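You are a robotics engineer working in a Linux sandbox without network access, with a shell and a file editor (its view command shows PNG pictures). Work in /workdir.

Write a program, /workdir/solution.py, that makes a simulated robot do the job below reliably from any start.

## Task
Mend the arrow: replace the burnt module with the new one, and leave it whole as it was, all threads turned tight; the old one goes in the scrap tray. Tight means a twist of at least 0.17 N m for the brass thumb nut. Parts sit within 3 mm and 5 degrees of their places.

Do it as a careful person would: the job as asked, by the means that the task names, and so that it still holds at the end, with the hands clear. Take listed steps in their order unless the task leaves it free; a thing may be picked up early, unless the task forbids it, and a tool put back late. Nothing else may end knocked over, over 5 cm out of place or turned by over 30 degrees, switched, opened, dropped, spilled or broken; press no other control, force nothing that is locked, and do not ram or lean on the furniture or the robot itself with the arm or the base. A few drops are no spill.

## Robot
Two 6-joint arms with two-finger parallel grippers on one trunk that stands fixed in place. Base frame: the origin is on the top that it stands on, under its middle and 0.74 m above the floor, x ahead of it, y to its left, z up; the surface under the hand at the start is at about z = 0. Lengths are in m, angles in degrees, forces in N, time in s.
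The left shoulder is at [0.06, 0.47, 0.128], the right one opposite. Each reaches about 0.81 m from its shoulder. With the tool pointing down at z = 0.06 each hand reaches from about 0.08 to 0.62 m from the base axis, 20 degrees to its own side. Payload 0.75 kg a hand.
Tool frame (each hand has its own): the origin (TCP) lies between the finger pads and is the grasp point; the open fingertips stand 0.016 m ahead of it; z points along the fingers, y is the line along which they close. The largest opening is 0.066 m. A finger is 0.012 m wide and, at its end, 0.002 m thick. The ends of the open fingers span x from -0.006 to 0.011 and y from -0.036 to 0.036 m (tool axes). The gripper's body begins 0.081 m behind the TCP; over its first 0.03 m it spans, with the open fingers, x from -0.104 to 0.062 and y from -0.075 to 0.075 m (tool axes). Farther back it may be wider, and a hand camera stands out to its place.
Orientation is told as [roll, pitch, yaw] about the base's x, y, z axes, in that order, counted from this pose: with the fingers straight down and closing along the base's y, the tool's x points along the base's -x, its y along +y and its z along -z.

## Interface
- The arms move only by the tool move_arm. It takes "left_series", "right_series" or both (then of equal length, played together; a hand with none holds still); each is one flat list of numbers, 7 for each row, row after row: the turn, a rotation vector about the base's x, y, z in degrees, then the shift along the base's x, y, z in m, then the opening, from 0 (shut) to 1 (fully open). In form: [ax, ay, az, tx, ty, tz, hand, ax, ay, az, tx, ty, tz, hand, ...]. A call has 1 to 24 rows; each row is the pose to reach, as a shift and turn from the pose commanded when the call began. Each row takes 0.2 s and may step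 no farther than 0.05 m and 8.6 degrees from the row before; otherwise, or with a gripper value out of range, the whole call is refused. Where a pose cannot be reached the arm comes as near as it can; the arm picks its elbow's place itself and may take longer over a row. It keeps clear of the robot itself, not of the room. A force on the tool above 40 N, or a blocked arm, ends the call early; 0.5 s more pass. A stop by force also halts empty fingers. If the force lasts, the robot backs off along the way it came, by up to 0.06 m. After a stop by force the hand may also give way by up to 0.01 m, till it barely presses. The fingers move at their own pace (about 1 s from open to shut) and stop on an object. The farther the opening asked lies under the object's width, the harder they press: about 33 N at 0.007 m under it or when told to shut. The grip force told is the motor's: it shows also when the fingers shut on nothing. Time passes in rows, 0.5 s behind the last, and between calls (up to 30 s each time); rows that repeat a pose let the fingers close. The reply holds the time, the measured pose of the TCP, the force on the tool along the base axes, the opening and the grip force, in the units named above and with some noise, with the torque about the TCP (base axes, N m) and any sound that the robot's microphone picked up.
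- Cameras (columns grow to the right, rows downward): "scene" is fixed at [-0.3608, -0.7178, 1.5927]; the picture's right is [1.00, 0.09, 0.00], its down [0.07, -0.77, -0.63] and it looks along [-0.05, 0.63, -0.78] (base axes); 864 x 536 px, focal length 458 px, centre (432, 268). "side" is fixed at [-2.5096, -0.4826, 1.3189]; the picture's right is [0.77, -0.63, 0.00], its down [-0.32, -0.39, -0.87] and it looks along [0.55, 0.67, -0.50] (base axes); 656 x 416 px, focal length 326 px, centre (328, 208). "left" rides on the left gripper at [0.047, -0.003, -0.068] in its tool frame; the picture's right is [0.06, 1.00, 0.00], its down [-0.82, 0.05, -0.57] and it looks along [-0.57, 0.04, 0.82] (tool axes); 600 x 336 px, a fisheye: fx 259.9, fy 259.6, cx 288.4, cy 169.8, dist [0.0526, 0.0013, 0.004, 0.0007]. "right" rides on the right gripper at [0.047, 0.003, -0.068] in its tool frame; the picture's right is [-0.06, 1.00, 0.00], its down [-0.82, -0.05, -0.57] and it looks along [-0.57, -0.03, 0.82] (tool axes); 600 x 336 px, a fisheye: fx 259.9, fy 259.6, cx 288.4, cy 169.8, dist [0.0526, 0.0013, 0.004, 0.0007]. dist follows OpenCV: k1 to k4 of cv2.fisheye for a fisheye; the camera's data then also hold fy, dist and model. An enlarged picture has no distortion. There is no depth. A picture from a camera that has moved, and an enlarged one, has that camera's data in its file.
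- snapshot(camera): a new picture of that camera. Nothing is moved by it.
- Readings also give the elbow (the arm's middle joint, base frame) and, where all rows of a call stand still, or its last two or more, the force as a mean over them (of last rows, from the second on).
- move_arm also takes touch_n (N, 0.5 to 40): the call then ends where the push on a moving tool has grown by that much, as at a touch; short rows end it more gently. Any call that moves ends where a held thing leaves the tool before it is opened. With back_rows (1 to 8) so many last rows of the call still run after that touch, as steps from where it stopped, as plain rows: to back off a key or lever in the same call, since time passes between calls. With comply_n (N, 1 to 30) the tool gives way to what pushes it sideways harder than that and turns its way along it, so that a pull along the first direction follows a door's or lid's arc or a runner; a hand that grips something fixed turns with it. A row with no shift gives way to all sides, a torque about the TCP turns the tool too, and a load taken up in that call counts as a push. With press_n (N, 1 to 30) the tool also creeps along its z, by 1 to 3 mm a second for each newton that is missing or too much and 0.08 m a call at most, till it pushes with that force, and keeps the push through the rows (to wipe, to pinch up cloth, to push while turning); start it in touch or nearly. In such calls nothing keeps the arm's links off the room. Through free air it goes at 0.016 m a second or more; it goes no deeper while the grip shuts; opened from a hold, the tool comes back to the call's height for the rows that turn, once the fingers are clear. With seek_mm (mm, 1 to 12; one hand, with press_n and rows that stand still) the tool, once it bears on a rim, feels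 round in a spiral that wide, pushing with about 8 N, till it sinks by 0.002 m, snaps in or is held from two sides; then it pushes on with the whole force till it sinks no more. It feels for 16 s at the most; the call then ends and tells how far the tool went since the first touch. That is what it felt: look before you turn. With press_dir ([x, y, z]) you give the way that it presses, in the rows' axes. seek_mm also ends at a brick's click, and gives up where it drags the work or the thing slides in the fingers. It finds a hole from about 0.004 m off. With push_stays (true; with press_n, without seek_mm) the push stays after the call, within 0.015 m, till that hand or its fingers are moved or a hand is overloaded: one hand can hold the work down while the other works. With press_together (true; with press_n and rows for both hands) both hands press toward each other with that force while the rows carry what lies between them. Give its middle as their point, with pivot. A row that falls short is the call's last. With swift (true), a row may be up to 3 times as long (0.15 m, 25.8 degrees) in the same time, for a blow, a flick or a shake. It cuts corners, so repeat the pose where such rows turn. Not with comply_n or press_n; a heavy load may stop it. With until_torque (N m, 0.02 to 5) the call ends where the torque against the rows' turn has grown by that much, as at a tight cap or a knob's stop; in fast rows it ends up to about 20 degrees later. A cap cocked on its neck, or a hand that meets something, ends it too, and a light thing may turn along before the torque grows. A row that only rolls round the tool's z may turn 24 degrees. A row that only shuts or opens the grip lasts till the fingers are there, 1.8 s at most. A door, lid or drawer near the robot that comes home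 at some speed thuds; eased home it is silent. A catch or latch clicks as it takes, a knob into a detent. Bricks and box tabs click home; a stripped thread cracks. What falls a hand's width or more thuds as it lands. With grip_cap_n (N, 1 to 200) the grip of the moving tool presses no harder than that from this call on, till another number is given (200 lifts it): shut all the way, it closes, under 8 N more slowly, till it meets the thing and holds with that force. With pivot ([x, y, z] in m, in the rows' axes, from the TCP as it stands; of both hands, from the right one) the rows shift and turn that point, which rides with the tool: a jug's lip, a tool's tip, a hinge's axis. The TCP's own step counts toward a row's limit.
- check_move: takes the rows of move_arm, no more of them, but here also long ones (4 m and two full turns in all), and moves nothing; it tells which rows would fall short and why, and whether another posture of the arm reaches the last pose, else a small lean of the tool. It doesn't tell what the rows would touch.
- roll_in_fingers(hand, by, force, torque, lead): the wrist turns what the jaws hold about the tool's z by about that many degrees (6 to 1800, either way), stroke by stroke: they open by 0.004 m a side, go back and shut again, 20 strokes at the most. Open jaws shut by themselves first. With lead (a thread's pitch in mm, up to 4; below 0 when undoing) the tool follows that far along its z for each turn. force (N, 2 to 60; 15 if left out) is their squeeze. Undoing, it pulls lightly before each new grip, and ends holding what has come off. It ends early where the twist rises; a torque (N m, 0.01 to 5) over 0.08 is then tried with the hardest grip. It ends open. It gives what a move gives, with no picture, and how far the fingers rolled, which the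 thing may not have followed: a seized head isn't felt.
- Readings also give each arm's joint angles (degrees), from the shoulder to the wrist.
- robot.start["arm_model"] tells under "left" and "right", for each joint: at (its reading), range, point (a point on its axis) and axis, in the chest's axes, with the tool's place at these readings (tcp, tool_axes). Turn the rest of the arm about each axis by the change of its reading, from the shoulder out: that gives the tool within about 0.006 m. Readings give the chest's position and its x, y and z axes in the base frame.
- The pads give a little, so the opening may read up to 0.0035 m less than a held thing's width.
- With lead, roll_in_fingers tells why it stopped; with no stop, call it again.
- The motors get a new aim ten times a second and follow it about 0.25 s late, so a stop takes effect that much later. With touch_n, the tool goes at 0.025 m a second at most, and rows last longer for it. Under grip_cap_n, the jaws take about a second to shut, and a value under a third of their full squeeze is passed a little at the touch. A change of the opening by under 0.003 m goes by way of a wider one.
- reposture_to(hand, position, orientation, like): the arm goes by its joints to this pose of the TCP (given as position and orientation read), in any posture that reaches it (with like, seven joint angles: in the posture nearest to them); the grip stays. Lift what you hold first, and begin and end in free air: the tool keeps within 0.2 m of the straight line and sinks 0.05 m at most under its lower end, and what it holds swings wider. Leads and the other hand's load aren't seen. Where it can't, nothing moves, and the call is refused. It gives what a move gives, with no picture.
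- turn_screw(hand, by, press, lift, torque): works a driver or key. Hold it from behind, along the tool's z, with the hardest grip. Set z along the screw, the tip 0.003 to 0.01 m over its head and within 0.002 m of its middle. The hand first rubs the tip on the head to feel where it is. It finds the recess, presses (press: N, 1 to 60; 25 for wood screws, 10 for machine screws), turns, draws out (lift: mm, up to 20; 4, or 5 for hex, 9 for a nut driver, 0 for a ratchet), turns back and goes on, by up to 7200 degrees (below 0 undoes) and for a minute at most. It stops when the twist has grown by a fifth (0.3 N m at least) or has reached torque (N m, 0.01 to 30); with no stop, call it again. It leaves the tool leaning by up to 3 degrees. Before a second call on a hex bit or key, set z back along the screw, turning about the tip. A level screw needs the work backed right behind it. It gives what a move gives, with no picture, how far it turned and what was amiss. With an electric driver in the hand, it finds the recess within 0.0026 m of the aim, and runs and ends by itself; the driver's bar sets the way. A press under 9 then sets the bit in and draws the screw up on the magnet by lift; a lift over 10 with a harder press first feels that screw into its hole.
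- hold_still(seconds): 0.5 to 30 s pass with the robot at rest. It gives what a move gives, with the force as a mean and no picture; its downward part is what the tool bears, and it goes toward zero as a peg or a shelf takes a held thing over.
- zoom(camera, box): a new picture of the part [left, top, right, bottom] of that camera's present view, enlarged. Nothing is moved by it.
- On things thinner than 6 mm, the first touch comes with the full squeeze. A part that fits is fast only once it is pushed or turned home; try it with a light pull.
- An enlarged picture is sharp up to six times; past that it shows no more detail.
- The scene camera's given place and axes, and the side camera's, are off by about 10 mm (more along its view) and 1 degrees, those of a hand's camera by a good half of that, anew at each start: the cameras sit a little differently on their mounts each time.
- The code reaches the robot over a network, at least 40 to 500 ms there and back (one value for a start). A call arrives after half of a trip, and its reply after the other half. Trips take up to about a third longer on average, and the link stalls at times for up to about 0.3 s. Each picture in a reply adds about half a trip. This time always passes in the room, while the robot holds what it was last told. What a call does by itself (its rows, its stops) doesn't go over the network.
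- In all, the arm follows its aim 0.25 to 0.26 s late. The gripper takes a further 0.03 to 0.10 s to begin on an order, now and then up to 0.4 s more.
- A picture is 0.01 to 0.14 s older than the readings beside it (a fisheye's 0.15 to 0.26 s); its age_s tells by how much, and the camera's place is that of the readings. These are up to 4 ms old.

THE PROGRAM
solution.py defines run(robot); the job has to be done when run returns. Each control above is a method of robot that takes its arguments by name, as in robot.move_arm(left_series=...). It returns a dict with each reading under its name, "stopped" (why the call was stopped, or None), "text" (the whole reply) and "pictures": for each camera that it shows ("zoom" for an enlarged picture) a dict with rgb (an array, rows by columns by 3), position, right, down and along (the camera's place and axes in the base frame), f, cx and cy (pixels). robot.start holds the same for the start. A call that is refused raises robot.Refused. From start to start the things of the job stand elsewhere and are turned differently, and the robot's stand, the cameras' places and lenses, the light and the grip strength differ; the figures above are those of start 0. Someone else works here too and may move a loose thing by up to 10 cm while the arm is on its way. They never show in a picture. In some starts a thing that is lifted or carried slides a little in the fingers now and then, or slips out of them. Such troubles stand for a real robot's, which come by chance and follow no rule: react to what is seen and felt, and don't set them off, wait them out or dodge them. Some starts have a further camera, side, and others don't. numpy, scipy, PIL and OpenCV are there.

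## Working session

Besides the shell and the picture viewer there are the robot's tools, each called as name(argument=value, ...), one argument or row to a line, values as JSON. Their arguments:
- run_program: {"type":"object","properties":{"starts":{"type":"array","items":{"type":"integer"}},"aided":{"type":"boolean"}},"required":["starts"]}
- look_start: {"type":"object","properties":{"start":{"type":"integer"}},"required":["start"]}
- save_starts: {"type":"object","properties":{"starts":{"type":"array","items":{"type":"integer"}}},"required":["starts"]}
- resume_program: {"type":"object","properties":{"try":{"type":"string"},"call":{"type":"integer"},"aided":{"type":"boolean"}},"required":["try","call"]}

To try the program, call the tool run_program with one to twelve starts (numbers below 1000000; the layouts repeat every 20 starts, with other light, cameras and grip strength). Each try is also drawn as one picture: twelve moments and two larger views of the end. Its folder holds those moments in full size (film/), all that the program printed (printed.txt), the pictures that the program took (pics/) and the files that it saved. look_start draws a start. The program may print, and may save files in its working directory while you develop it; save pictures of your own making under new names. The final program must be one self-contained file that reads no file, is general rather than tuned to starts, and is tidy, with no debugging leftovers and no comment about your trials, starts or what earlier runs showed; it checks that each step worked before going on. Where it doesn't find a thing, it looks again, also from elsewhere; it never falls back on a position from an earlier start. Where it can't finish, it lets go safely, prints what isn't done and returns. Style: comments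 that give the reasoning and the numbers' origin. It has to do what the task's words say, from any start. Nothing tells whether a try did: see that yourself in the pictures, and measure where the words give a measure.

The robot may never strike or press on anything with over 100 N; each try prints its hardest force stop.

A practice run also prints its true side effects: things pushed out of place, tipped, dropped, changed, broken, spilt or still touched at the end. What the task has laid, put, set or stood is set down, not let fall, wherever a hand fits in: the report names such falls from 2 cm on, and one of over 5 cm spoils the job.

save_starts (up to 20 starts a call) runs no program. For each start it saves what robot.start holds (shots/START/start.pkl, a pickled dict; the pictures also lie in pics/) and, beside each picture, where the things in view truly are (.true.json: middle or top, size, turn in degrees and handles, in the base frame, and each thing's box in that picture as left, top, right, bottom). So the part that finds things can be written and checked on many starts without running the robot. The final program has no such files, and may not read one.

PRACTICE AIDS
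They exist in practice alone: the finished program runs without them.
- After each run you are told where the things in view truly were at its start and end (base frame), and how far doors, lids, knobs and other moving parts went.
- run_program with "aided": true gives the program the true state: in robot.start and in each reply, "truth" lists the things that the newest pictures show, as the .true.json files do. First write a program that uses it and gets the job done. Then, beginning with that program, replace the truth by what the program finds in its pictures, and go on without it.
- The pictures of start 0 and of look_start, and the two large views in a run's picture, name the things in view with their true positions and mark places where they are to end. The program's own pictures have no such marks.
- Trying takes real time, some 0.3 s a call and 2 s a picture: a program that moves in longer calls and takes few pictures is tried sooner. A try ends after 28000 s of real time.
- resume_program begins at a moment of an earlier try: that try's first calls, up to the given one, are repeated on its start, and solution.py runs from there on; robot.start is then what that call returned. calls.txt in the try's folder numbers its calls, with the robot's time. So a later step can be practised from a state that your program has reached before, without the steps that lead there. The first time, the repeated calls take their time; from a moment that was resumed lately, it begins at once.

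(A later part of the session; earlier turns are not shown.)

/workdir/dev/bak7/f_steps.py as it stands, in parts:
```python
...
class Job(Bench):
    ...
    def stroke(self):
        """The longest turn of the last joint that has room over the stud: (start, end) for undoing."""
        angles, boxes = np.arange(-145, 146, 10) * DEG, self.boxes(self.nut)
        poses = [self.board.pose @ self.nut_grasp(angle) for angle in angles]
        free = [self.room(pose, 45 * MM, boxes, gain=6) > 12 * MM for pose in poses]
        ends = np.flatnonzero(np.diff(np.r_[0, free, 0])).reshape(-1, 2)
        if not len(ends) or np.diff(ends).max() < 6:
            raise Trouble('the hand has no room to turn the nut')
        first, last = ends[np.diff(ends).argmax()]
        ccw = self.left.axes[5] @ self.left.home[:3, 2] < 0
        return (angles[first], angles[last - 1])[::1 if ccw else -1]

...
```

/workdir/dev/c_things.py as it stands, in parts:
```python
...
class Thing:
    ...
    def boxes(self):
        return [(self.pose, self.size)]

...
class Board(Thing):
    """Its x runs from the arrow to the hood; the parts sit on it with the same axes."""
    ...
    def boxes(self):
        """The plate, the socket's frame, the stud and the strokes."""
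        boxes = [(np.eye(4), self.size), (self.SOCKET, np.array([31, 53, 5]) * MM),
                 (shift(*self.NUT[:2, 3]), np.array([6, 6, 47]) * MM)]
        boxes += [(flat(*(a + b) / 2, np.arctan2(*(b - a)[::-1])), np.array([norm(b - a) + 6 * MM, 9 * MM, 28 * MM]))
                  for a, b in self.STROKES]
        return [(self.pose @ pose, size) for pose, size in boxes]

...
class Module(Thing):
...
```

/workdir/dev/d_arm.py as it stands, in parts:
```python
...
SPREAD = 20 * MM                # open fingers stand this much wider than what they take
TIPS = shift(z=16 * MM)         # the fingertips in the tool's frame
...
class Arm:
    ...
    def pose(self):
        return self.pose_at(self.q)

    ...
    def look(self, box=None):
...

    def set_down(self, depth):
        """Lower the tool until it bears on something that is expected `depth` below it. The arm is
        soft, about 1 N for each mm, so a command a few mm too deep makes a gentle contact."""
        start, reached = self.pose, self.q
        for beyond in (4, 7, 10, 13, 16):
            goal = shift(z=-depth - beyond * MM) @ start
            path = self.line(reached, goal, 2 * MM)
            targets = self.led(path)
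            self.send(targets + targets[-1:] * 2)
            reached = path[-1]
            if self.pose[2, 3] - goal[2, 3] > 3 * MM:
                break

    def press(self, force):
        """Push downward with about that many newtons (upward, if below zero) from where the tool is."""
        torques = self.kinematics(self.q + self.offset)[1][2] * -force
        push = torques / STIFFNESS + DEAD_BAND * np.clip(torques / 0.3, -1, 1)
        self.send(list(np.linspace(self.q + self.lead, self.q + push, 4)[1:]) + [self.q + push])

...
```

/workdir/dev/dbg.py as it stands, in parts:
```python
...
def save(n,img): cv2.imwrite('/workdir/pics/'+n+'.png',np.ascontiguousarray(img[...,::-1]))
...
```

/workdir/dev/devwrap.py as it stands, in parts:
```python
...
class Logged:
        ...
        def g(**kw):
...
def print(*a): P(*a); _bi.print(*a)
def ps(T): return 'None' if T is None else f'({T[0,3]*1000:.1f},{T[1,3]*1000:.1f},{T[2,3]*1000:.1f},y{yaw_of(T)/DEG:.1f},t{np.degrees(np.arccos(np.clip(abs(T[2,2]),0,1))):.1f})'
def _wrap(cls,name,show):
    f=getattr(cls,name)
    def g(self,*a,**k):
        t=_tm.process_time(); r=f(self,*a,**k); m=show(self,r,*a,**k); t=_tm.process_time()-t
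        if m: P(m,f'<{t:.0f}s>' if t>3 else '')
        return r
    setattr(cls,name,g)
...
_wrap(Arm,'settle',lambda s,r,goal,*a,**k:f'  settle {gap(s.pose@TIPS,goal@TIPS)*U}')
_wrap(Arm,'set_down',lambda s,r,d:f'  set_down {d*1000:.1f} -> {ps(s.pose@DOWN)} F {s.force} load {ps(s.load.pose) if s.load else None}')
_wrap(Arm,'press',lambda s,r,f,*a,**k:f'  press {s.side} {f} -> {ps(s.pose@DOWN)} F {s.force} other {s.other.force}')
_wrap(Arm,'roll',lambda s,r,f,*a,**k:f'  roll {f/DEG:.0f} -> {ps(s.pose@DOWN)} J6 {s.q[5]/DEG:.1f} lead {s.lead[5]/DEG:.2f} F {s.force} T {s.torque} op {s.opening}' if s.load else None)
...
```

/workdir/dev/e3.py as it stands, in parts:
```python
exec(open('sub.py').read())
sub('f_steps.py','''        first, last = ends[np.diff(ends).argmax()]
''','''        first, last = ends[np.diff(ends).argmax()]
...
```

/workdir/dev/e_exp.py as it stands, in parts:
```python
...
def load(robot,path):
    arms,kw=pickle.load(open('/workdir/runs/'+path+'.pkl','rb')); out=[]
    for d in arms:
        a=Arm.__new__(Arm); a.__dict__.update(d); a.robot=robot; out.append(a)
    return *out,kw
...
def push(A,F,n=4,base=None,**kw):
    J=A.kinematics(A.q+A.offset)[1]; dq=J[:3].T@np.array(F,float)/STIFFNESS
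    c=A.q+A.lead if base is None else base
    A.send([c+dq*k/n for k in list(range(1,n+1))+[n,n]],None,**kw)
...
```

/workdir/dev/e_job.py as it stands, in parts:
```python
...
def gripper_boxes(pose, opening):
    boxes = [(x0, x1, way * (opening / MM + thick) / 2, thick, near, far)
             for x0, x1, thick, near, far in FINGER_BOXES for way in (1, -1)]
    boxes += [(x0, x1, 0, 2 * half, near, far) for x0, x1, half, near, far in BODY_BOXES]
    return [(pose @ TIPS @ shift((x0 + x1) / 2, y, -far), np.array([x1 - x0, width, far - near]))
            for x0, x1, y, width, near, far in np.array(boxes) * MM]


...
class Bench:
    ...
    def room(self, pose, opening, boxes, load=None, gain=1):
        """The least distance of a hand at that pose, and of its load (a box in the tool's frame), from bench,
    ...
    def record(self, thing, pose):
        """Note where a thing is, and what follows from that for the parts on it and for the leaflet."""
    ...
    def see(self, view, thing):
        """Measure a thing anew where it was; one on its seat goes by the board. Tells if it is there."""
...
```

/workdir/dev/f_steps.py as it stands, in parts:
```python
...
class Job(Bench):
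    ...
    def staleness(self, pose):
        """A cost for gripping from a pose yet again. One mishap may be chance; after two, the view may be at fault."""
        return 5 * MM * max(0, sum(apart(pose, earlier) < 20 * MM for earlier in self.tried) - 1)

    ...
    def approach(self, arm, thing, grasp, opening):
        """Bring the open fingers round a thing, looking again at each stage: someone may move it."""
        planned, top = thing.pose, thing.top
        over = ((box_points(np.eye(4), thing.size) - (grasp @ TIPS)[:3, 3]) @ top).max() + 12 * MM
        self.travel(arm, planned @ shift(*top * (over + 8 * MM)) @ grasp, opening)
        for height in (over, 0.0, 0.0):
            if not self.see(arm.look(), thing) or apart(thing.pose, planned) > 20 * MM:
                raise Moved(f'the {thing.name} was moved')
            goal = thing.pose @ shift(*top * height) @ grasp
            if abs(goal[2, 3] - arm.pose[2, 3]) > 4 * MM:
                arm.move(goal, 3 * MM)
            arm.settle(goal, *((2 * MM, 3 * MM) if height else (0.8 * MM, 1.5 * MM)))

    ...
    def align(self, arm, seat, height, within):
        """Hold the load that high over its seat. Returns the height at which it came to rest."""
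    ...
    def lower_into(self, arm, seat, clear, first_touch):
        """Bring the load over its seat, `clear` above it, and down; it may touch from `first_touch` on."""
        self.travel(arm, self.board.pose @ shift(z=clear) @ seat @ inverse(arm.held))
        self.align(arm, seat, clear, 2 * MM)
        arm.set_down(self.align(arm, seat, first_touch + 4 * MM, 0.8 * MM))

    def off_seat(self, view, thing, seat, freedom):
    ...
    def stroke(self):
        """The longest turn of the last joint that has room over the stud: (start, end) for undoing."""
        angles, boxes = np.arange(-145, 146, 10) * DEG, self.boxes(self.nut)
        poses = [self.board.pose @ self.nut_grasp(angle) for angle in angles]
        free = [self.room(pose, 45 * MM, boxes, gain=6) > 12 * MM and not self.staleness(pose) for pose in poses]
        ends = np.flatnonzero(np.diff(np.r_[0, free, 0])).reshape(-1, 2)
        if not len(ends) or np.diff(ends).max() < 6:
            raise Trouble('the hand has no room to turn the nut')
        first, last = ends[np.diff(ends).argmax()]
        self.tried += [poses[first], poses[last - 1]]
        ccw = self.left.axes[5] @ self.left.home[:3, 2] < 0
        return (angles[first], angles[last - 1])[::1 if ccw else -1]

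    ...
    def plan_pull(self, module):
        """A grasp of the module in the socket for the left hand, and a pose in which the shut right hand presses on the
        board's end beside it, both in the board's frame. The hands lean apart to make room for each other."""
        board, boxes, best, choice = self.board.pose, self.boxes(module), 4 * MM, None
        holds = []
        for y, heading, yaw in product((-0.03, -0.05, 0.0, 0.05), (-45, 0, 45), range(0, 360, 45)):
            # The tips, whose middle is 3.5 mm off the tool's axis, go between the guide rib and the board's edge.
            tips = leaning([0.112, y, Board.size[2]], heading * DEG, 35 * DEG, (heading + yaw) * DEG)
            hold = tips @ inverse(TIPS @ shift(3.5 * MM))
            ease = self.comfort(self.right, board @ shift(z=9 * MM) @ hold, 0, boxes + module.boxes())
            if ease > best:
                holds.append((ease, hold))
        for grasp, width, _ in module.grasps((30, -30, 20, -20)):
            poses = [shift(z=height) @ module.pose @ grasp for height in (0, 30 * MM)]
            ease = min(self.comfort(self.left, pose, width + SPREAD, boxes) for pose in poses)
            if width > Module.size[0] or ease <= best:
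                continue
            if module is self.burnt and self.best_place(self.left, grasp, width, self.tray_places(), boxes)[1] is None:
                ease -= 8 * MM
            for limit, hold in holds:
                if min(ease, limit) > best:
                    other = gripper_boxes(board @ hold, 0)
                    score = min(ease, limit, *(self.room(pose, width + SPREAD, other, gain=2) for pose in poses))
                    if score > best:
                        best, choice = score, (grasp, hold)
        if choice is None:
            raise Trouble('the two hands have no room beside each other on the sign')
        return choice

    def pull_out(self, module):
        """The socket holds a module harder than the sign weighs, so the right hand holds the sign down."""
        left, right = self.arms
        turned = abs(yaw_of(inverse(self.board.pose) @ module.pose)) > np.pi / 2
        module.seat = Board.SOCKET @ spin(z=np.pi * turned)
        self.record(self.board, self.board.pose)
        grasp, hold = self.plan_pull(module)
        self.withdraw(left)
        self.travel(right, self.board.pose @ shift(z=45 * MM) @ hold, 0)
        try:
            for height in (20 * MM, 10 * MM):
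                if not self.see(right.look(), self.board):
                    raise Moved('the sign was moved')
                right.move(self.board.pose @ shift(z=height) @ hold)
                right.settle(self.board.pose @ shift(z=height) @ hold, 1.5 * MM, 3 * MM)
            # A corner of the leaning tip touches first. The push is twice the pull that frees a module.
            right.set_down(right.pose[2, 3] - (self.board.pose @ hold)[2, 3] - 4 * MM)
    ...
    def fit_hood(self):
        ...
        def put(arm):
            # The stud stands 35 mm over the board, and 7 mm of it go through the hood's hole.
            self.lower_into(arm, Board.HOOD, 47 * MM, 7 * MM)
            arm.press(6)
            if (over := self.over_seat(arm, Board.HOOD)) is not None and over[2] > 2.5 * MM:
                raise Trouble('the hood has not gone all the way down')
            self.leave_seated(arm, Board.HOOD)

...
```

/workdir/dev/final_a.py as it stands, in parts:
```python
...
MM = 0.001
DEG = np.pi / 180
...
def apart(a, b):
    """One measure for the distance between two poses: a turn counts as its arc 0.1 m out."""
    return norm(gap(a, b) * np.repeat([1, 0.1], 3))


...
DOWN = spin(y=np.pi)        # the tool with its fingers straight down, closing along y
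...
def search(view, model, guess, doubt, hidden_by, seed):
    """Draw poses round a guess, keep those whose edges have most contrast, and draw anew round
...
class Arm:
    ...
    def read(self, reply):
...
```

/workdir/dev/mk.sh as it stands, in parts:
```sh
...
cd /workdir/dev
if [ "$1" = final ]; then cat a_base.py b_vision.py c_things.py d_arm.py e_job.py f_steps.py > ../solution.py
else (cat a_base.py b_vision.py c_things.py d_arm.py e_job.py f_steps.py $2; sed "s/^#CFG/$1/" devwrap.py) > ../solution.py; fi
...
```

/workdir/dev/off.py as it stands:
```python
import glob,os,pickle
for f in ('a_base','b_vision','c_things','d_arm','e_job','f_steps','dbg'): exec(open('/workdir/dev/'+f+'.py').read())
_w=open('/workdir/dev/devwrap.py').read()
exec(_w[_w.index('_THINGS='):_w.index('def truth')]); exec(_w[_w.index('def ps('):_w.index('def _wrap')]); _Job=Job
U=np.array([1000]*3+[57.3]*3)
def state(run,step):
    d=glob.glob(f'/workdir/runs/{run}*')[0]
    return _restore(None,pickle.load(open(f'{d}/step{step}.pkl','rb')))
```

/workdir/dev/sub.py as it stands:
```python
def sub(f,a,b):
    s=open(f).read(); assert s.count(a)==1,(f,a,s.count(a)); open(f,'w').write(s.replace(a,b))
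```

```bash
cd /workdir/dev; cat > t92.py <<'EOF'
import re,glob,numpy as np,sys
np.set_printoptions(precision=2,suppress=True,sign=' ',floatmode='fixed')
def vec(l): return np.array(re.findall(r'\[([^\]]*)\]',l)[1].split(),float)
rows=[]
for d in sorted(glob.glob('/workdir/runs/04[5-7]_start*')+glob.glob('/workdir/runs/05[37]_start*')+glob.glob('/workdir/runs/05[89]_start*')+glob.glob('/workdir/runs/06*_start*')):
    try: L=open(d+'/trace.txt').read().split('\n')
    except: continue
    try: s=next(i for i,l in enumerate(L) if '===== fit_nut' in l)
    except StopIteration: continue
    for i in range(s,len(L)-6):
        l=L[i]
        if 'set_down' in l and 'over_seat' in L[i-1] and ' roll' in L[i+1]:
            h=max(k for k in range(i) if 'off_seat hood [' in L[k]); ho=vec(L[h])
            hs=ho[:2]+np.array([25*np.radians(ho[5]),0])
            ov=vec(L[i-1]); after=np.array(re.search(r'load \(([-\d.]+),([-\d.]+),([-\d.]+)',l).groups(),float)
            sb=max(k for k in range(i) if 'sign' in L[k]); b=np.array(re.search(r'\(([-\d.]+),([-\d.]+),([-\d.]+),y([-\d.]+)',L[sb]).groups(),float)
            n=max(k for k in range(i) if 'thumb nut' in L[k] and 'fit#' in L[k]); before=np.array(re.search(r'\(([-\d.]+),([-\d.]+),([-\d.]+)',L[n]).groups(),float)
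            c,sn=np.cos(np.radians(b[3])),np.sin(np.radians(b[3])); st=(after-before)[:2]; stray=np.array([c*st[0]+sn*st[1],-sn*st[0]+c*st[1]])
            k=next((k for k in range(i,min(i+12,len(L))) if 'over_seat [' in L[k]),None)
            if k is None: continue
            r=vec(L[k]); fail='Trying' in L[k+1]
            regr=[vec(x)[:2] for x in L[k:] if 'off_seat thumb nut [' in x][:4] if not fail else []
            print(d[-12:],'hood',hs,'aligned',ov[:2],'stray',stray,'z %5.1f'%(ov[2]+after[2]-before[2]),'after',r[:3],'regrip',np.mean(regr,0) if regr else '','FAIL' if fail else '')
            rows.append(np.r_[hs,ov[:2],stray,ov[2]+after[2]-before[2],r[:3],fail])
R=np.array(rows); ok=R[:,-1]==0
print(len(R),ok.sum()); print('after xy ok mean/std',R[ok,7:9].mean(0),R[ok,7:9].std(0)); print('hood mean/std',R[:,:2].mean(0),R[:,:2].std(0))
for a in (0,1): print('corr',a,np.corrcoef(R[ok,a],R[ok,7+a])[0,1],np.polyfit(R[ok,a],R[ok,7+a],1))
print('z ok',np.percentile(R[ok,6],[0,10,50,90,100]),'fail',np.percentile(R[~ok,6],[0,10,50,90,100]))
np.save('nutrows',R)
EOF
python3 t92.py
```

```text
045_start400 hood [ 0.21  0.49] aligned [-0.40 -0.46] stray [-0.01 -0.28] z  -0.8 after [-0.18 -1.03 -1.51] regrip [ 0.02 -0.29] 
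045_start401 hood [ 0.39 -0.34] aligned [-0.05  0.15] stray [ 0.99  1.01] z  -0.2 after [ 0.02 -0.16 -1.23] regrip [ 0.14  0.13] 
045_start402 hood [-0.05  0.13] aligned [-0.18 -0.11] stray [ 0.03  0.32] z  -1.4 after [ 0.18 -0.71 -2.65] regrip [ 0.12  0.13] 
045_start403 hood [ 0.23 -0.55] aligned [-0.02 -0.16] stray [-1.94 -0.71] z  -0.6 after [ 0.35 -1.08 -2.25] regrip [ 0.01 -0.12] 
045_start404 hood [ 0.40 -0.22] aligned [-0.08 -0.63] stray [ 0.01  0.40] z   0.3 after [-0.63 -0.04 -1.27] regrip [-0.10  0.06] 
045_start405 hood [ 0.42  0.12] aligned [-0.03  0.10] stray [ 0.81 -0.28] z  -0.3 after [-0.08 -0.67 -1.06] regrip [ 0.02  0.10] 
045_start406 hood [-0.59  0.35] aligned [-0.17  0.61] stray [-0.44  0.47] z  -0.9 after [ 0.10 -1.30 -2.72] regrip [ 0.04  0.18] 
045_start407 hood [ 0.25 -0.32] aligned [-0.23  0.28] stray [-0.40  0.02] z  -0.3 after [-0.93 -0.12 -1.69] regrip [-0.15  0.17] 
045_start408 hood [ 0.45 -0.24] aligned [-0.49 -0.04] stray [ 1.68 -0.26] z   0.3 after [-1.53 -3.20 -0.03] regrip  FAIL
045_start408 hood [ 0.45 -0.24] aligned [ 0.69  0.01] stray [-0.10  0.30] z  -1.0 after [-1.19 -0.10 -2.11] regrip [-0.26 -0.05] 
045_start409 hood [ 0.48  0.08] aligned [-0.57 -0.17] stray [-0.37  0.25] z   0.5 after [-1.34 -0.32 -2.00] regrip [ 0.09  0.41] 
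045_start409 hood [ 0.48  0.08] aligned [ 0.27 -0.19] stray [ 0.49 -0.12] z  -1.7 after [-0.41 -0.37 -2.17] regrip [ 0.11  0.40] 
045_start410 hood [-0.11  0.07] aligned [-0.01  0.04] stray [-1.17  0.04] z  -0.4 after [-1.09 -0.69 -2.31] regrip [-0.10 -0.06] 
045_start419 hood [-0.32 -0.12] aligned [-0.27  0.40] stray [ 0.03  0.22] z  -0.4 after [ 1.09 -0.02 -1.77] regrip [ 0.23  0.37] 
046_start511 hood [-0.51  0.20] aligned [-0.31 -0.17] stray [-0.60  0.11] z  -1.3 after [ 0.00 -0.83 -2.61] regrip [ 0.03  0.24] 
046_start512 hood [ 0.30 -0.07] aligned [-0.05 -0.46] stray [ 2.09 -0.51] z   0.9 after [-1.11  0.42 -1.31] regrip [-0.12  0.23] 
046_start513 hood [-0.71 -0.14] aligned [ 0.18 -0.56] stray [ 1.03 -0.80] z   0.4 after [-0.35 -0.64 -1.96] regrip [ 0.09  0.06] 
046_start514 hood [ 0.02 -0.39] aligned [ 0.09  0.52] stray [ 0.69 -0.15] z  -0.6 after [-0.48  0.08 -1.06] regrip [-0.16  0.10] 
046_start515 hood [-0.63  0.17] aligned [-0.42  0.56] stray [ 0.20 -0.09] z  -0.1 after [ 0.64 -0.77 -2.83] regrip [ 0.19  0.25] 
046_start516 hood [ 0.41 -0.40] aligned [ 0.17 -0.43] stray [ 2.33  0.15] z   1.0 after [ 2.39 -1.53  0.60] regrip  FAIL
046_start516 hood [ 0.41 -0.40] aligned [-0.35  0.09] stray [ 0.85  0.12] z  -0.2 after [-0.89  0.33 -1.48] regrip [-0.12  0.21] 
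046_start517 hood [-0.31  0.01] aligned [ 0.25 -0.41] stray [ 1.14 -0.42] z   0.1 after [ 1.93 -1.47  0.33] regrip  FAIL
046_start517 hood [-0.31  0.01] aligned [ 0.19  0.37] stray [ 0.41  0.11] z  -1.2 after [-0.06 -0.28 -1.91] regrip [ 0.06  0.16] 
046_start518 hood [ 0.13  0.16] aligned [-0.27  0.07] stray [ 3.60  0.24] z   0.6 after [ 4.60 -3.28  0.74] regrip  FAIL
046_start518 hood [ 0.13  0.16] aligned [ 0.02 -0.18] stray [ 0.60  0.11] z  -0.6 after [-0.47  0.30 -0.92] regrip [-0.12  0.27] 
046_start521 hood [ 0.48 -0.34] aligned [ 0.02 -0.68] stray [ 1.86  2.18] z   1.3 after [ 3.49  1.84  0.88] regrip  FAIL
046_start521 hood [ 0.48 -0.34] aligned [ 0.52  0.03] stray [-1.40  0.18] z   0.2 after [-0.19 -0.57 -1.99] regrip [-0.12  0.21] 
046_start526 hood [-0.24  0.48] aligned [-0.31  0.47] stray [-0.25 -0.48] z  -1.9 after [-0.30 -1.63 -3.06] regrip [ 0.03  0.21] 
046_start529 hood [ 0.21  0.09] aligned [ 0.46  0.37] stray [ 0.29 -0.14] z  -1.1 after [-0.68  0.02 -2.17] regrip [-0.04  0.00] 
047_start514 hood [-0.35 -0.40] aligned [ 0.07  0.23] stray [ 0.62  0.26] z  -0.7 after [-0.31 -0.47 -1.87] regrip [-0.09  0.23] 
047_start518 hood [-0.73  0.47] aligned [ 0.35 -0.06] stray [ 1.00  0.19] z  -0.5 after [-0.13 -0.61 -1.63] regrip [-0.01 -0.11] 
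047_start520 hood [ 0.46  0.06] aligned [ 0.28 -0.64] stray [ 0.50  0.63] z  -0.5 after [ 0.16 -0.31 -2.33] regrip [-0.09  0.15] 
047_start521 hood [ 0.39  0.36] aligned [ 0.32  0.25] stray [ 0.74  0.84] z  -0.1 after [ 8.01 -2.36  0.39] regrip  FAIL
047_start521 hood [ 0.39  0.36] aligned [ 0.27  0.22] stray [-0.71 -0.56] z  -0.3 after [-0.43 -0.45 -1.75] regrip [ 0.08  0.22] 
047_start540 hood [-0.29 -0.16] aligned [ 0.53  0.08] stray [-0.78 -0.19] z  -0.5 after [ 0.46 -0.51 -1.97] regrip [ 0.26  0.17] 
047_start554 hood [ 0.39  0.30] aligned [ 0.54 -0.30] stray [ 0.39 -0.13] z   0.4 after [ 3.46 -1.08  0.63] regrip  FAIL
047_start554 hood [ 0.39  0.30] aligned [-0.20 -0.62] stray [ 0.93  0.43] z  -0.8 after [-0.82 -1.02 -1.47] regrip [-0.23 -0.25] 
047_start560 hood [ 0.22 -0.17] aligned [-0.56 -0.01] stray [-0.34  0.23] z  -0.4 after [-0.59 -0.04 -1.33] regrip [-0.11  0.11] 
047_start571 hood [-0.25 -0.46] aligned [-0.15  0.38] stray [ 0.50  0.29] z  -0.9 after [ 0.13 -0.26 -2.33] regrip [ 0.28  0.37] 
053_start701 hood [ 0.16  0.65] aligned [ 0.03 -0.15] stray [ 0.88  0.18] z  -1.2 after [ 0.07 -0.61 -1.76] regrip [ 0.02  0.21] 
053_start702 hood [ 0.33  0.44] aligned [-0.03 -0.47] stray [-0.78 -0.60] z  -1.9 after [-0.40 -0.56 -2.07] regrip [-0.30  0.48] 
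053_start703 hood [-0.57 -0.08] aligned [-0.36 -0.57] stray [-0.45 -0.55] z  -1.1 after [ 0.59 -0.34 -2.11] regrip [-0.23  0.64] 
053_start707 hood [ 0.09  0.64] aligned [ 0.13  0.48] stray [ 0.10 -0.01] z  -0.3 after [-0.28 -0.69 -1.60] regrip [-0.05  0.38] 
053_start710 hood [-0.02 -0.05] aligned [-0.29  0.43] stray [-0.55 -1.83] z   0.2 after [-0.99 -0.32 -1.65] regrip [-0.25 -0.27] 
053_start711 hood [ 0.42 -0.28] aligned [ 0.60 -0.48] stray [-0.29  0.41] z  -0.7 after [-0.30 -0.38 -1.87] regrip [-0.11  0.25] 
053_start712 hood [-0.45  0.39] aligned [-0.38  0.37] stray [-0.20 -0.11] z  -1.2 after [-0.17 -0.38 -2.16] regrip [-0.11 -0.16] 
053_start713 hood [-0.07  0.05] aligned [-0.38 -0.37] stray [ 0.99 -0.11] z  -1.1 after [-0.26 -0.88 -1.93] regrip [ 0.04  0.11] 
053_start716 hood [-0.26 -0.15] aligned [-0.39  0.36] stray [-0.27 -0.08] z  -1.2 after [-1.01 -0.42 -2.46] regrip [-0.05  0.12] 
053_start719 hood [ 0.43  0.29] aligned [ 0.15 -0.29] stray [ 1.29  1.56] z   0.9 after [ 0.55 -0.52 -1.57] regrip [ 0.02 -0.23] 
057_start820 hood [ 0.48 -0.03] aligned [-0.43  0.09] stray [ 1.20  0.04] z  -0.7 after [-0.00 -0.43 -1.22] regrip [ 0.06  0.11] 
057_start821 hood [ 0.45  0.05] aligned [-0.14 -0.31] stray [ 0.31  0.74] z  -0.2 after [-0.74 -0.51 -1.57] regrip [-0.04  0.20] 
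057_start824 hood [-0.65  0.20] aligned [-0.06 -0.19] stray [ 1.63  0.50] z  -1.3 after [-0.47 -0.41 -1.91] regrip [-0.04  0.07] 
057_start825 hood [ 0.52 -0.29] aligned [ 0.30  0.20] stray [ 1.61  1.29] z   0.6 after [ 4.46 -0.24  0.04] regrip  FAIL
057_start825 hood [ 0.22 -0.50] aligned [ 0.22 -0.64] stray [-0.07 -0.12] z  -0.0 after [ 2.96 -1.42 -0.08] regrip  FAIL
057_start825 hood [ 0.20 -0.62] aligned [ 0.20  0.20] stray [ 0.44 -0.08] z  -0.0 after [ 3.00  0.01 -0.23] regrip  FAIL
057_start825 hood [ 0.20 -0.09] aligned [-0.10  0.46] stray [ 2.10  1.75] z  -1.2 after [ 5.04  0.34 -0.78] regrip  FAIL
057_start825 hood [ 0.49  0.06] aligned [-0.31  0.20] stray [ 0.52  0.36] z  -1.2 after [ 0.06 -0.94 -2.14] regrip [-0.34 -0.18] 
057_start826 hood [-0.10  0.68] aligned [-0.51 -0.23] stray [ 1.59  0.47] z  -1.5 after [-0.27 -0.41 -1.10] regrip [-0.07  0.26] 
057_start828 hood [-0.14 -0.18] aligned [-0.42  0.26] stray [ 2.34 -1.73] z   1.5 after [-0.88 -0.10 -1.52] regrip [-0.19 -0.13] 
057_start829 hood [-0.14 -0.32] aligned [-0.35  0.41] stray [ 1.92  0.09] z   0.8 after [ 1.97 -1.99  0.34] regrip  FAIL
057_start829 hood [ 0.10 -0.20] aligned [-0.45  0.64] stray [-0.29  0.13] z  -0.9 after [-0.26  0.04 -1.80] regrip [-0.04  0.45] 
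057_start834 hood [ 0.09 -0.31] aligned [-0.30  0.66] stray [ 1.22  0.22] z  -0.5 after [-0.24 -0.09 -1.55] regrip [-0.02  0.23] 
057_start835 hood [-0.51  0.01] aligned [ 0.01 -0.24] stray [-0.31  0.28] z  -1.1 after [ 1.01 -0.75 -1.79] regrip [-0.05  0.12] 
057_start837 hood [ 0.34  0.87] aligned [-0.24  0.00] stray [ 0.75 -0.30] z   0.2 after [-0.89 -0.32 -2.51] regrip [-0.08 -0.13] 
057_start838 hood [ 0.44 -0.19] aligned [ 0.03  0.07] stray [ 3.51  0.66] z   0.3 after [ 5.83 -3.88  0.06] regrip  FAIL
057_start838 hood [ 0.27 -0.02] aligned [-0.28  0.22] stray [ 0.10 -0.00] z  -0.2 after [-0.71 -0.13 -1.86] regrip [-0.27 -0.01] 
057_start839 hood [-0.10 -0.22] aligned [-0.38  0.16] stray [-0.03  0.41] z  -0.8 after [ 0.83  0.04 -1.74] regrip [ 0.17  0.35] 
67 54
after xy ok mean/std [-0.26 -0.43] [ 0.55  0.40]
hood mean/std [ 0.08 -0.00] [ 0.37  0.32]
corr 0 -0.371095654215605 [-0.54 -0.24]
corr 1 -0.41449162557871555 [-0.52 -0.40]
z ok [-1.90 -1.31 -0.59  0.31  1.53] fail [-1.16 -0.12  0.34  0.99  1.31]
```

```bash
cd /workdir/dev; cat > e4.py <<'EOF'
exec(open('sub.py').read())
sub('d_arm.py','''    def set_down(self, depth):
        """Lower the tool until it bears on something that is expected `depth` below it. The arm is
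        soft, about 1 N for each mm, so a command a few mm too deep makes a gentle contact."""
        start, reached = self.pose, self.q
        for beyond in (4, 7, 10, 13, 16):
''','''    def set_down(self, depth, overshoots=(4, 7, 10, 13, 16)):
        """Lower the tool until it bears on something that is expected `depth` below it. The arm is
        soft, about 1 N for each mm, so a command a few mm too deep makes a gentle contact."""
        start, reached = self.pose, self.q
        for beyond in overshoots:
''')
sub('f_steps.py','''        arm.set_down(self.align(arm, seat, first_touch + 4 * MM, 0.8 * MM))
''','''        # A blocked arm gives way outward as well as upward, so the rest of the way is left to a straight push.
        arm.set_down(self.align(arm, seat, first_touch + 4 * MM, 0.8 * MM), overshoots=(2,))
        for _ in range(2):
            arm.press(6)
''')
sub('f_steps.py','''            self.lower_into(arm, Board.HOOD, 47 * MM, 7 * MM)
            arm.press(6)
''','''            self.lower_into(arm, Board.HOOD, 47 * MM, 7 * MM)
''')
sub('f_steps.py','''        for height in (over, 0.0, 0.0):
            if not self.see(arm.look(), thing) or apart(thing.pose, planned) > 20 * MM:
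''','''        for stage, height in enumerate((over, 0.0, 0.0)):
            # Once the fingers are round it, too little may show; then the grip tells if it is there.
            if not self.see(arm.look(), thing) and stage < 2 or apart(thing.pose, planned) > 20 * MM:
''')
sub('f_steps.py',''' > 12 * MM and not self.staleness(pose) for pose in poses]''',''' > 12 * MM for pose in poses]''')
sub('f_steps.py','''        self.tried += [poses[first], poses[last - 1]]
''','''        while last - first > 19 and self.staleness(poses[first]):       # other ends give the camera other views
            first, last = first + 1, last - 1
        self.tried.append(poses[first])
''')
sub('f_steps.py','''        board, boxes, best, choice = self.board.pose, self.boxes(module), 4 * MM, None
        holds = []
''','''        board, boxes, least, holds = self.board.pose, self.boxes(module), 4 * MM, []
''')
sub('f_steps.py','''            if ease > best:
                holds.append((ease, hold))
''','''            if ease > least:
                holds.append((ease, hold))
        best, choice = -np.inf, None
''')
sub('f_steps.py','''            if width > Module.size[0] or ease <= best:
''','''            if width > Module.size[0] or ease <= max(least, best):
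''')
sub('f_steps.py','''                if min(ease, limit) > best:
                    other = gripper_boxes(board @ hold, 0)
                    score = min(ease, limit, *(self.room(pose, width + SPREAD, other, gain=2) for pose in poses))
                    if score > best:
                        best, choice = score, (grasp, hold)
''','''                cost = self.staleness(poses[0]) + self.staleness(board @ hold)
                if min(ease, limit) > max(least, best + cost):
                    other = gripper_boxes(board @ hold, 0)
                    score = min(ease, limit, *(self.room(pose, width + SPREAD, other, gain=2) for pose in poses))
                    if score > max(least, best + cost):
                        best, choice = score - cost, (grasp, hold)
''')
sub('f_steps.py','''        grasp, hold = self.plan_pull(module)
''','''        grasp, hold = self.plan_pull(module)
        self.tried += [module.pose @ grasp, self.board.pose @ hold]
''')
sub('devwrap.py',"_wrap(Arm,'set_down',lambda s,r,d:","_wrap(Arm,'set_down',lambda s,r,d,**k:")
sub('devwrap.py',"""f'  press {s.side} {f} -> {ps(s.pose@DOWN)} F {s.force} other {s.other.force}')""","""f'  press {s.side} {f} -> {ps(s.pose@DOWN)} F {s.force} other {s.other.force} load {ps(s.load.pose) if s.load else None}')""")
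EOF
python3 e4.py; cat > t93.py <<'EOF'
exec(open('/workdir/dev/off.py').read())
import time
for run in ('057_start837','057_start835','057_start838','057_start820'):
    j=state(run,2); j.tried=[]; m=j.burnt; m.seat=Board.SOCKET; j.record(j.board,j.board.pose)
    print(run)
    for k in range(7):
        t=time.time(); g,h=j.plan_pull(m); j.tried+=[m.pose@g,j.board.pose@h]
        print('  ',ps(g@DOWN),g[:3,2],ps(h@TIPS@DOWN),h[:3,2],'%.1f'%(time.time()-t))
    print([tuple(np.round(np.array(j.stroke())/DEG)) for k in range(10)])
EOF
python3 t93.py; grep -h plan_pull ../runs/057_start83[758]/trace.txt ../runs/057_start820/trace.txt | sort -u -k2
```

```text
057_start837
   (0.0,4.5,28.4,y-90.0,t30.0) [-0.   -0.5  -0.87] (115.2,-29.7,10.6,y5.7,t35.0) [-0.41  0.41 -0.82] 0.9
   (0.0,4.5,28.4,y-90.0,t30.0) [-0.   -0.5  -0.87] (115.2,-29.7,10.6,y5.7,t35.0) [-0.41  0.41 -0.82] 1.1
   (0.0,4.5,28.4,y-90.0,t30.0) [-0.   -0.5  -0.87] (114.5,-27.5,12.0,y45.0,t35.0) [-0.41  0.41 -0.82] 1.5
   (0.0,4.5,28.4,y-90.0,t30.0) [-0.   -0.5  -0.87] (114.5,-27.5,12.0,y45.0,t35.0) [-0.41  0.41 -0.82] 1.5
   (0.0,4.5,28.4,y-90.0,t30.0) [-0.   -0.5  -0.87] (109.5,-32.5,12.0,y-135.0,t35.0) [-0.41  0.41 -0.82] 1.7
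   (0.0,4.5,28.4,y-90.0,t30.0) [-0.   -0.5  -0.87] (109.5,-32.5,12.0,y-135.0,t35.0) [-0.41  0.41 -0.82] 2.0
   (0.0,4.5,28.4,y-90.0,t30.0) [-0.   -0.5  -0.87] (115.2,-49.7,10.6,y5.7,t35.0) [-0.41  0.41 -0.82] 2.3
[(np.float64(-145.0), np.float64(145.0)), (np.float64(-145.0), np.float64(145.0)), (np.float64(-125.0), np.float64(125.0)), (np.float64(-125.0), np.float64(125.0)), (np.float64(-105.0), np.float64(105.0)), (np.float64(-105.0), np.float64(105.0)), (np.float64(-85.0), np.float64(85.0)), (np.float64(-85.0), np.float64(85.0)), (np.float64(-85.0), np.float64(85.0)), (np.float64(-85.0), np.float64(85.0))]
057_start835
   (0.0,3.1,28.1,y-90.0,t20.0) [-0.   -0.34 -0.94] (115.2,-49.7,10.6,y5.7,t35.0) [-0.41  0.41 -0.82] 0.9
   (0.0,3.1,28.1,y-90.0,t20.0) [-0.   -0.34 -0.94] (115.2,-49.7,10.6,y5.7,t35.0) [-0.41  0.41 -0.82] 1.1
   (0.0,4.5,25.4,y90.0,t30.0) [-0.   -0.5  -0.87] (114.0,-32.0,10.0,y-45.0,t35.0) [-0.41  0.41 -0.82] 1.3
   (0.0,4.5,25.4,y90.0,t30.0) [-0.   -0.5  -0.87] (114.0,-32.0,10.0,y-45.0,t35.0) [-0.41  0.41 -0.82] 1.1
   (0.0,3.1,28.1,y-90.0,t20.0) [-0.   -0.34 -0.94] (111.7,-53.2,10.6,y-95.7,t35.0) [-0.41  0.41 -0.82] 1.7
   (-0.0,-3.1,28.1,y90.0,t20.0) [ 0.    0.34 -0.94] (111.7,53.2,10.6,y95.7,t35.0) [-0.41 -0.41 -0.82] 1.7
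   (-0.0,-3.1,28.1,y90.0,t20.0) [ 0.    0.34 -0.94] (111.7,53.2,10.6,y95.7,t35.0) [-0.41 -0.41 -0.82] 1.7
[(np.float64(-95.0), np.float64(145.0)), (np.float64(-95.0), np.float64(145.0)), (np.float64(-75.0), np.float64(125.0)), (np.float64(-75.0), np.float64(125.0)), (np.float64(-65.0), np.float64(115.0)), (np.float64(-65.0), np.float64(115.0)), (np.float64(-65.0), np.float64(115.0)), (np.float64(-65.0), np.float64(115.0)), (np.float64(-65.0), np.float64(115.0)), (np.float64(-65.0), np.float64(115.0))]
057_start838
   (-0.0,-4.5,28.4,y90.0,t30.0) [ 0.    0.5  -0.87] (111.7,53.2,10.6,y95.7,t35.0) [-0.41 -0.41 -0.82] 2.4
   (-0.0,-4.5,28.4,y90.0,t30.0) [ 0.    0.5  -0.87] (111.7,53.2,10.6,y95.7,t35.0) [-0.41 -0.41 -0.82] 2.4
   (-0.0,-4.5,25.4,y-90.0,t30.0) [ 0.    0.5  -0.87] (115.2,49.7,10.6,y-5.7,t35.0) [-0.41 -0.41 -0.82] 2.2
   (-0.0,-4.5,25.4,y-90.0,t30.0) [ 0.    0.5  -0.87] (115.2,49.7,10.6,y-5.7,t35.0) [-0.41 -0.41 -0.82] 2.4
   (-0.0,-4.5,28.4,y90.0,t30.0) [ 0.    0.5  -0.87] (109.5,52.5,12.0,y135.0,t35.0) [-0.41 -0.41 -0.82] 2.8
   (-0.0,-4.5,25.4,y-90.0,t30.0) [ 0.    0.5  -0.87] (109.5,52.5,12.0,y135.0,t35.0) [-0.41 -0.41 -0.82] 3.2
   (-0.0,-4.5,28.4,y90.0,t30.0) [ 0.    0.5  -0.87] (111.7,53.2,10.6,y95.7,t35.0) [-0.41 -0.41 -0.82] 3.7
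[(np.float64(-145.0), np.float64(145.0)), (np.float64(-145.0), np.float64(145.0)), (np.float64(-125.0), np.float64(125.0)), (np.float64(-125.0), np.float64(125.0)), (np.float64(-105.0), np.float64(105.0)), (np.float64(-105.0), np.float64(105.0)), (np.float64(-85.0), np.float64(85.0)), (np.float64(-85.0), np.float64(85.0)), (np.float64(-85.0), np.float64(85.0)), (np.float64(-85.0), np.float64(85.0))]
057_start820
   (-0.0,-4.5,28.4,y90.0,t30.0) [ 0.    0.5  -0.87] (114.0,52.0,10.0,y45.0,t35.0) [-0.41 -0.41 -0.82] 1.1
   (-0.0,-4.5,28.4,y90.0,t30.0) [ 0.    0.5  -0.87] (114.0,52.0,10.0,y45.0,t35.0) [-0.41 -0.41 -0.82] 1.0
   (-0.0,-4.5,25.4,y-90.0,t30.0) [ 0.    0.5  -0.87] (111.7,53.2,10.6,y95.7,t35.0) [-0.41 -0.41 -0.82] 0.9
   (-0.0,-4.5,25.4,y-90.0,t30.0) [ 0.    0.5  -0.87] (111.7,53.2,10.6,y95.7,t35.0) [-0.41 -0.41 -0.82] 1.0
   (-0.0,-4.5,28.4,y90.0,t30.0) [ 0.    0.5  -0.87] (109.5,52.5,12.0,y135.0,t35.0) [-0.41 -0.41 -0.82] 1.2
   (-0.0,-4.5,25.4,y-90.0,t30.0) [ 0.    0.5  -0.87] (109.5,52.5,12.0,y135.0,t35.0) [-0.41 -0.41 -0.82] 1.4
   (0.0,4.5,25.4,y90.0,t30.0) [-0.   -0.5  -0.87] (108.8,-0.3,13.4,y-174.3,t35.0) [-0.41  0.41 -0.82] 1.3
[(np.float64(-145.0), np.float64(145.0)), (np.float64(-145.0), np.float64(145.0)), (np.float64(-125.0), np.float64(125.0)), (np.float64(-125.0), np.float64(125.0)), (np.float64(-105.0), np.float64(105.0)), (np.float64(-105.0), np.float64(105.0)), (np.float64(-85.0), np.float64(85.0)), (np.float64(-85.0), np.float64(85.0)), (np.float64(-85.0), np.float64(85.0)), (np.float64(-85.0), np.float64(85.0))]
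[194] plan_pull (-0.0,-4.5,28.4,y90.0,t30.0) [ 0.    0.5  -0.87] hold (111.7,53.2,10.6,y95.7,t35.0) [-0.41 -0.41 -0.82] 
[190] plan_pull (-0.0,-4.5,28.4,y90.0,t30.0) [ 0.    0.5  -0.87] hold (114.0,52.0,10.0,y45.0,t35.0) [-0.41 -0.41 -0.82] 
[258] plan_pull (0.0,3.1,28.1,y-90.0,t20.0) [-0.   -0.34 -0.94] hold (114.0,-32.0,10.0,y-45.0,t35.0) [-0.41  0.41 -0.82] 
[198] plan_pull (0.0,4.5,28.4,y-90.0,t30.0) [-0.   -0.5  -0.87] hold (114.5,-27.5,12.0,y45.0,t35.0) [-0.41  0.41 -0.82] 
```

```bash
cd /workdir/dev && ls && cat mk.sh && cat sum.sh && wc -l *.py | tail -n 30
```

```text
a_base.py
b_vision.py
bak
bak2
bak3
bak4
bak5
bak6
bak7
c_things.py
d_arm.py
dbg.py
devwrap.py
dry.py
dry0.txt
dry1.txt
e1.py
e2.py
e3.py
e4.py
e_exp.py
e_job.py
f_steps.py
final_a.py
fp.py
he.pkl
k0.py
lib.py
logger.py
mk.sh
nutrows.npy
off.py
old_b.py
old_c.py
old_d.py
old_f.py
pics.py
refit.py
sf2.py
show.sh
showfit.py
sub.py
sum.sh
t1.py
t10.py
t11.py
t12.py
t13.py
t14.py
t15.py
t16.py
t17.py
t18.py
t19.py
t2.py
t20.py
t21.py
t22.py
t23.py
t24.py
t25.py
t26.py
t27.py
t3.py
t30.py
t31.py
t32.py
t4.py
t40.py
t41.py
t5.py
t50.py
t51.py
t52.py
t6.py
t60.py
t61.py
t62.py
t63.py
t64.py
t65.py
t66.py
t67.py
t68.py
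t69.py
t7.py
t70.py
t71.py
t72.py
t73.py
t74.py
t75.py
t76.py
t76.txt
t77.py
t78.py
t79.py
t8.py
t80.py
t81.py
t82.py
t82a.txt
t82b.txt
t83.py
t84.py
t85.py
t86.py
t87.py
t9.py
t90.py
t91.py
t92.py
t93.py
two.pkl
unused.py
v0.py
v1.py
x1.py
x10.py
x11.py
x12.py
x13.py
x14.py
x15.py
x16.py
x17.py
x2.py
x3.py
x4.py
x5.py
x6.py
x7.py
x8.py
x9.py
#!/bin/bash
# mk.sh "cfg" [extra.py]   |   mk.sh final
cd /workdir/dev
if [ "$1" = final ]; then cat a_base.py b_vision.py c_things.py d_arm.py e_job.py f_steps.py > ../solution.py
else (cat a_base.py b_vision.py c_things.py d_arm.py e_job.py f_steps.py $2; sed "s/^#CFG/$1/" devwrap.py) > ../solution.py; fi
python3 -m py_compile ../solution.py && wc -l ../solution.py
#!/bin/bash
# short summary of runs
for d in /workdir/runs/$1*; do echo "== $(basename $d) $(stat -c %y $d/trace.txt | cut -c12-19) $(grep -c 'fit#' $d/trace.txt) fits"; grep -a "Trying\|STOP\|Stopped\|Error\|TWIST\|mended\|HEARD [^ps]\|held False\|over_seat None\|CHECKPOINT" $d/trace.txt | sed 's/\(CHECKPOINT [0-9]\).*/\1/; s/the readings are from after the stop//' | cut -c1-170 | awk '/CHECKPOINT/{printf "%s%s ",$1,$3; next}{print ""; printf "   %s",$0; print ""}' | grep -v '^$'; done
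    22 t84.py
    13 t85.py
    20 t86.py
    19 t87.py
    11 t9.py
     7 t90.py
    28 t91.py
    29 t92.py
     9 t93.py
    14 unused.py
    51 v0.py
    67 v1.py
    23 x1.py
    26 x10.py
    23 x11.py
    28 x12.py
     8 x13.py
    10 x14.py
    10 x15.py
    25 x16.py
     7 x17.py
    16 x2.py
    27 x3.py
    41 x4.py
    16 x5.py
    23 x6.py
    19 x7.py
    26 x8.py
    28 x9.py
  7139 total
```

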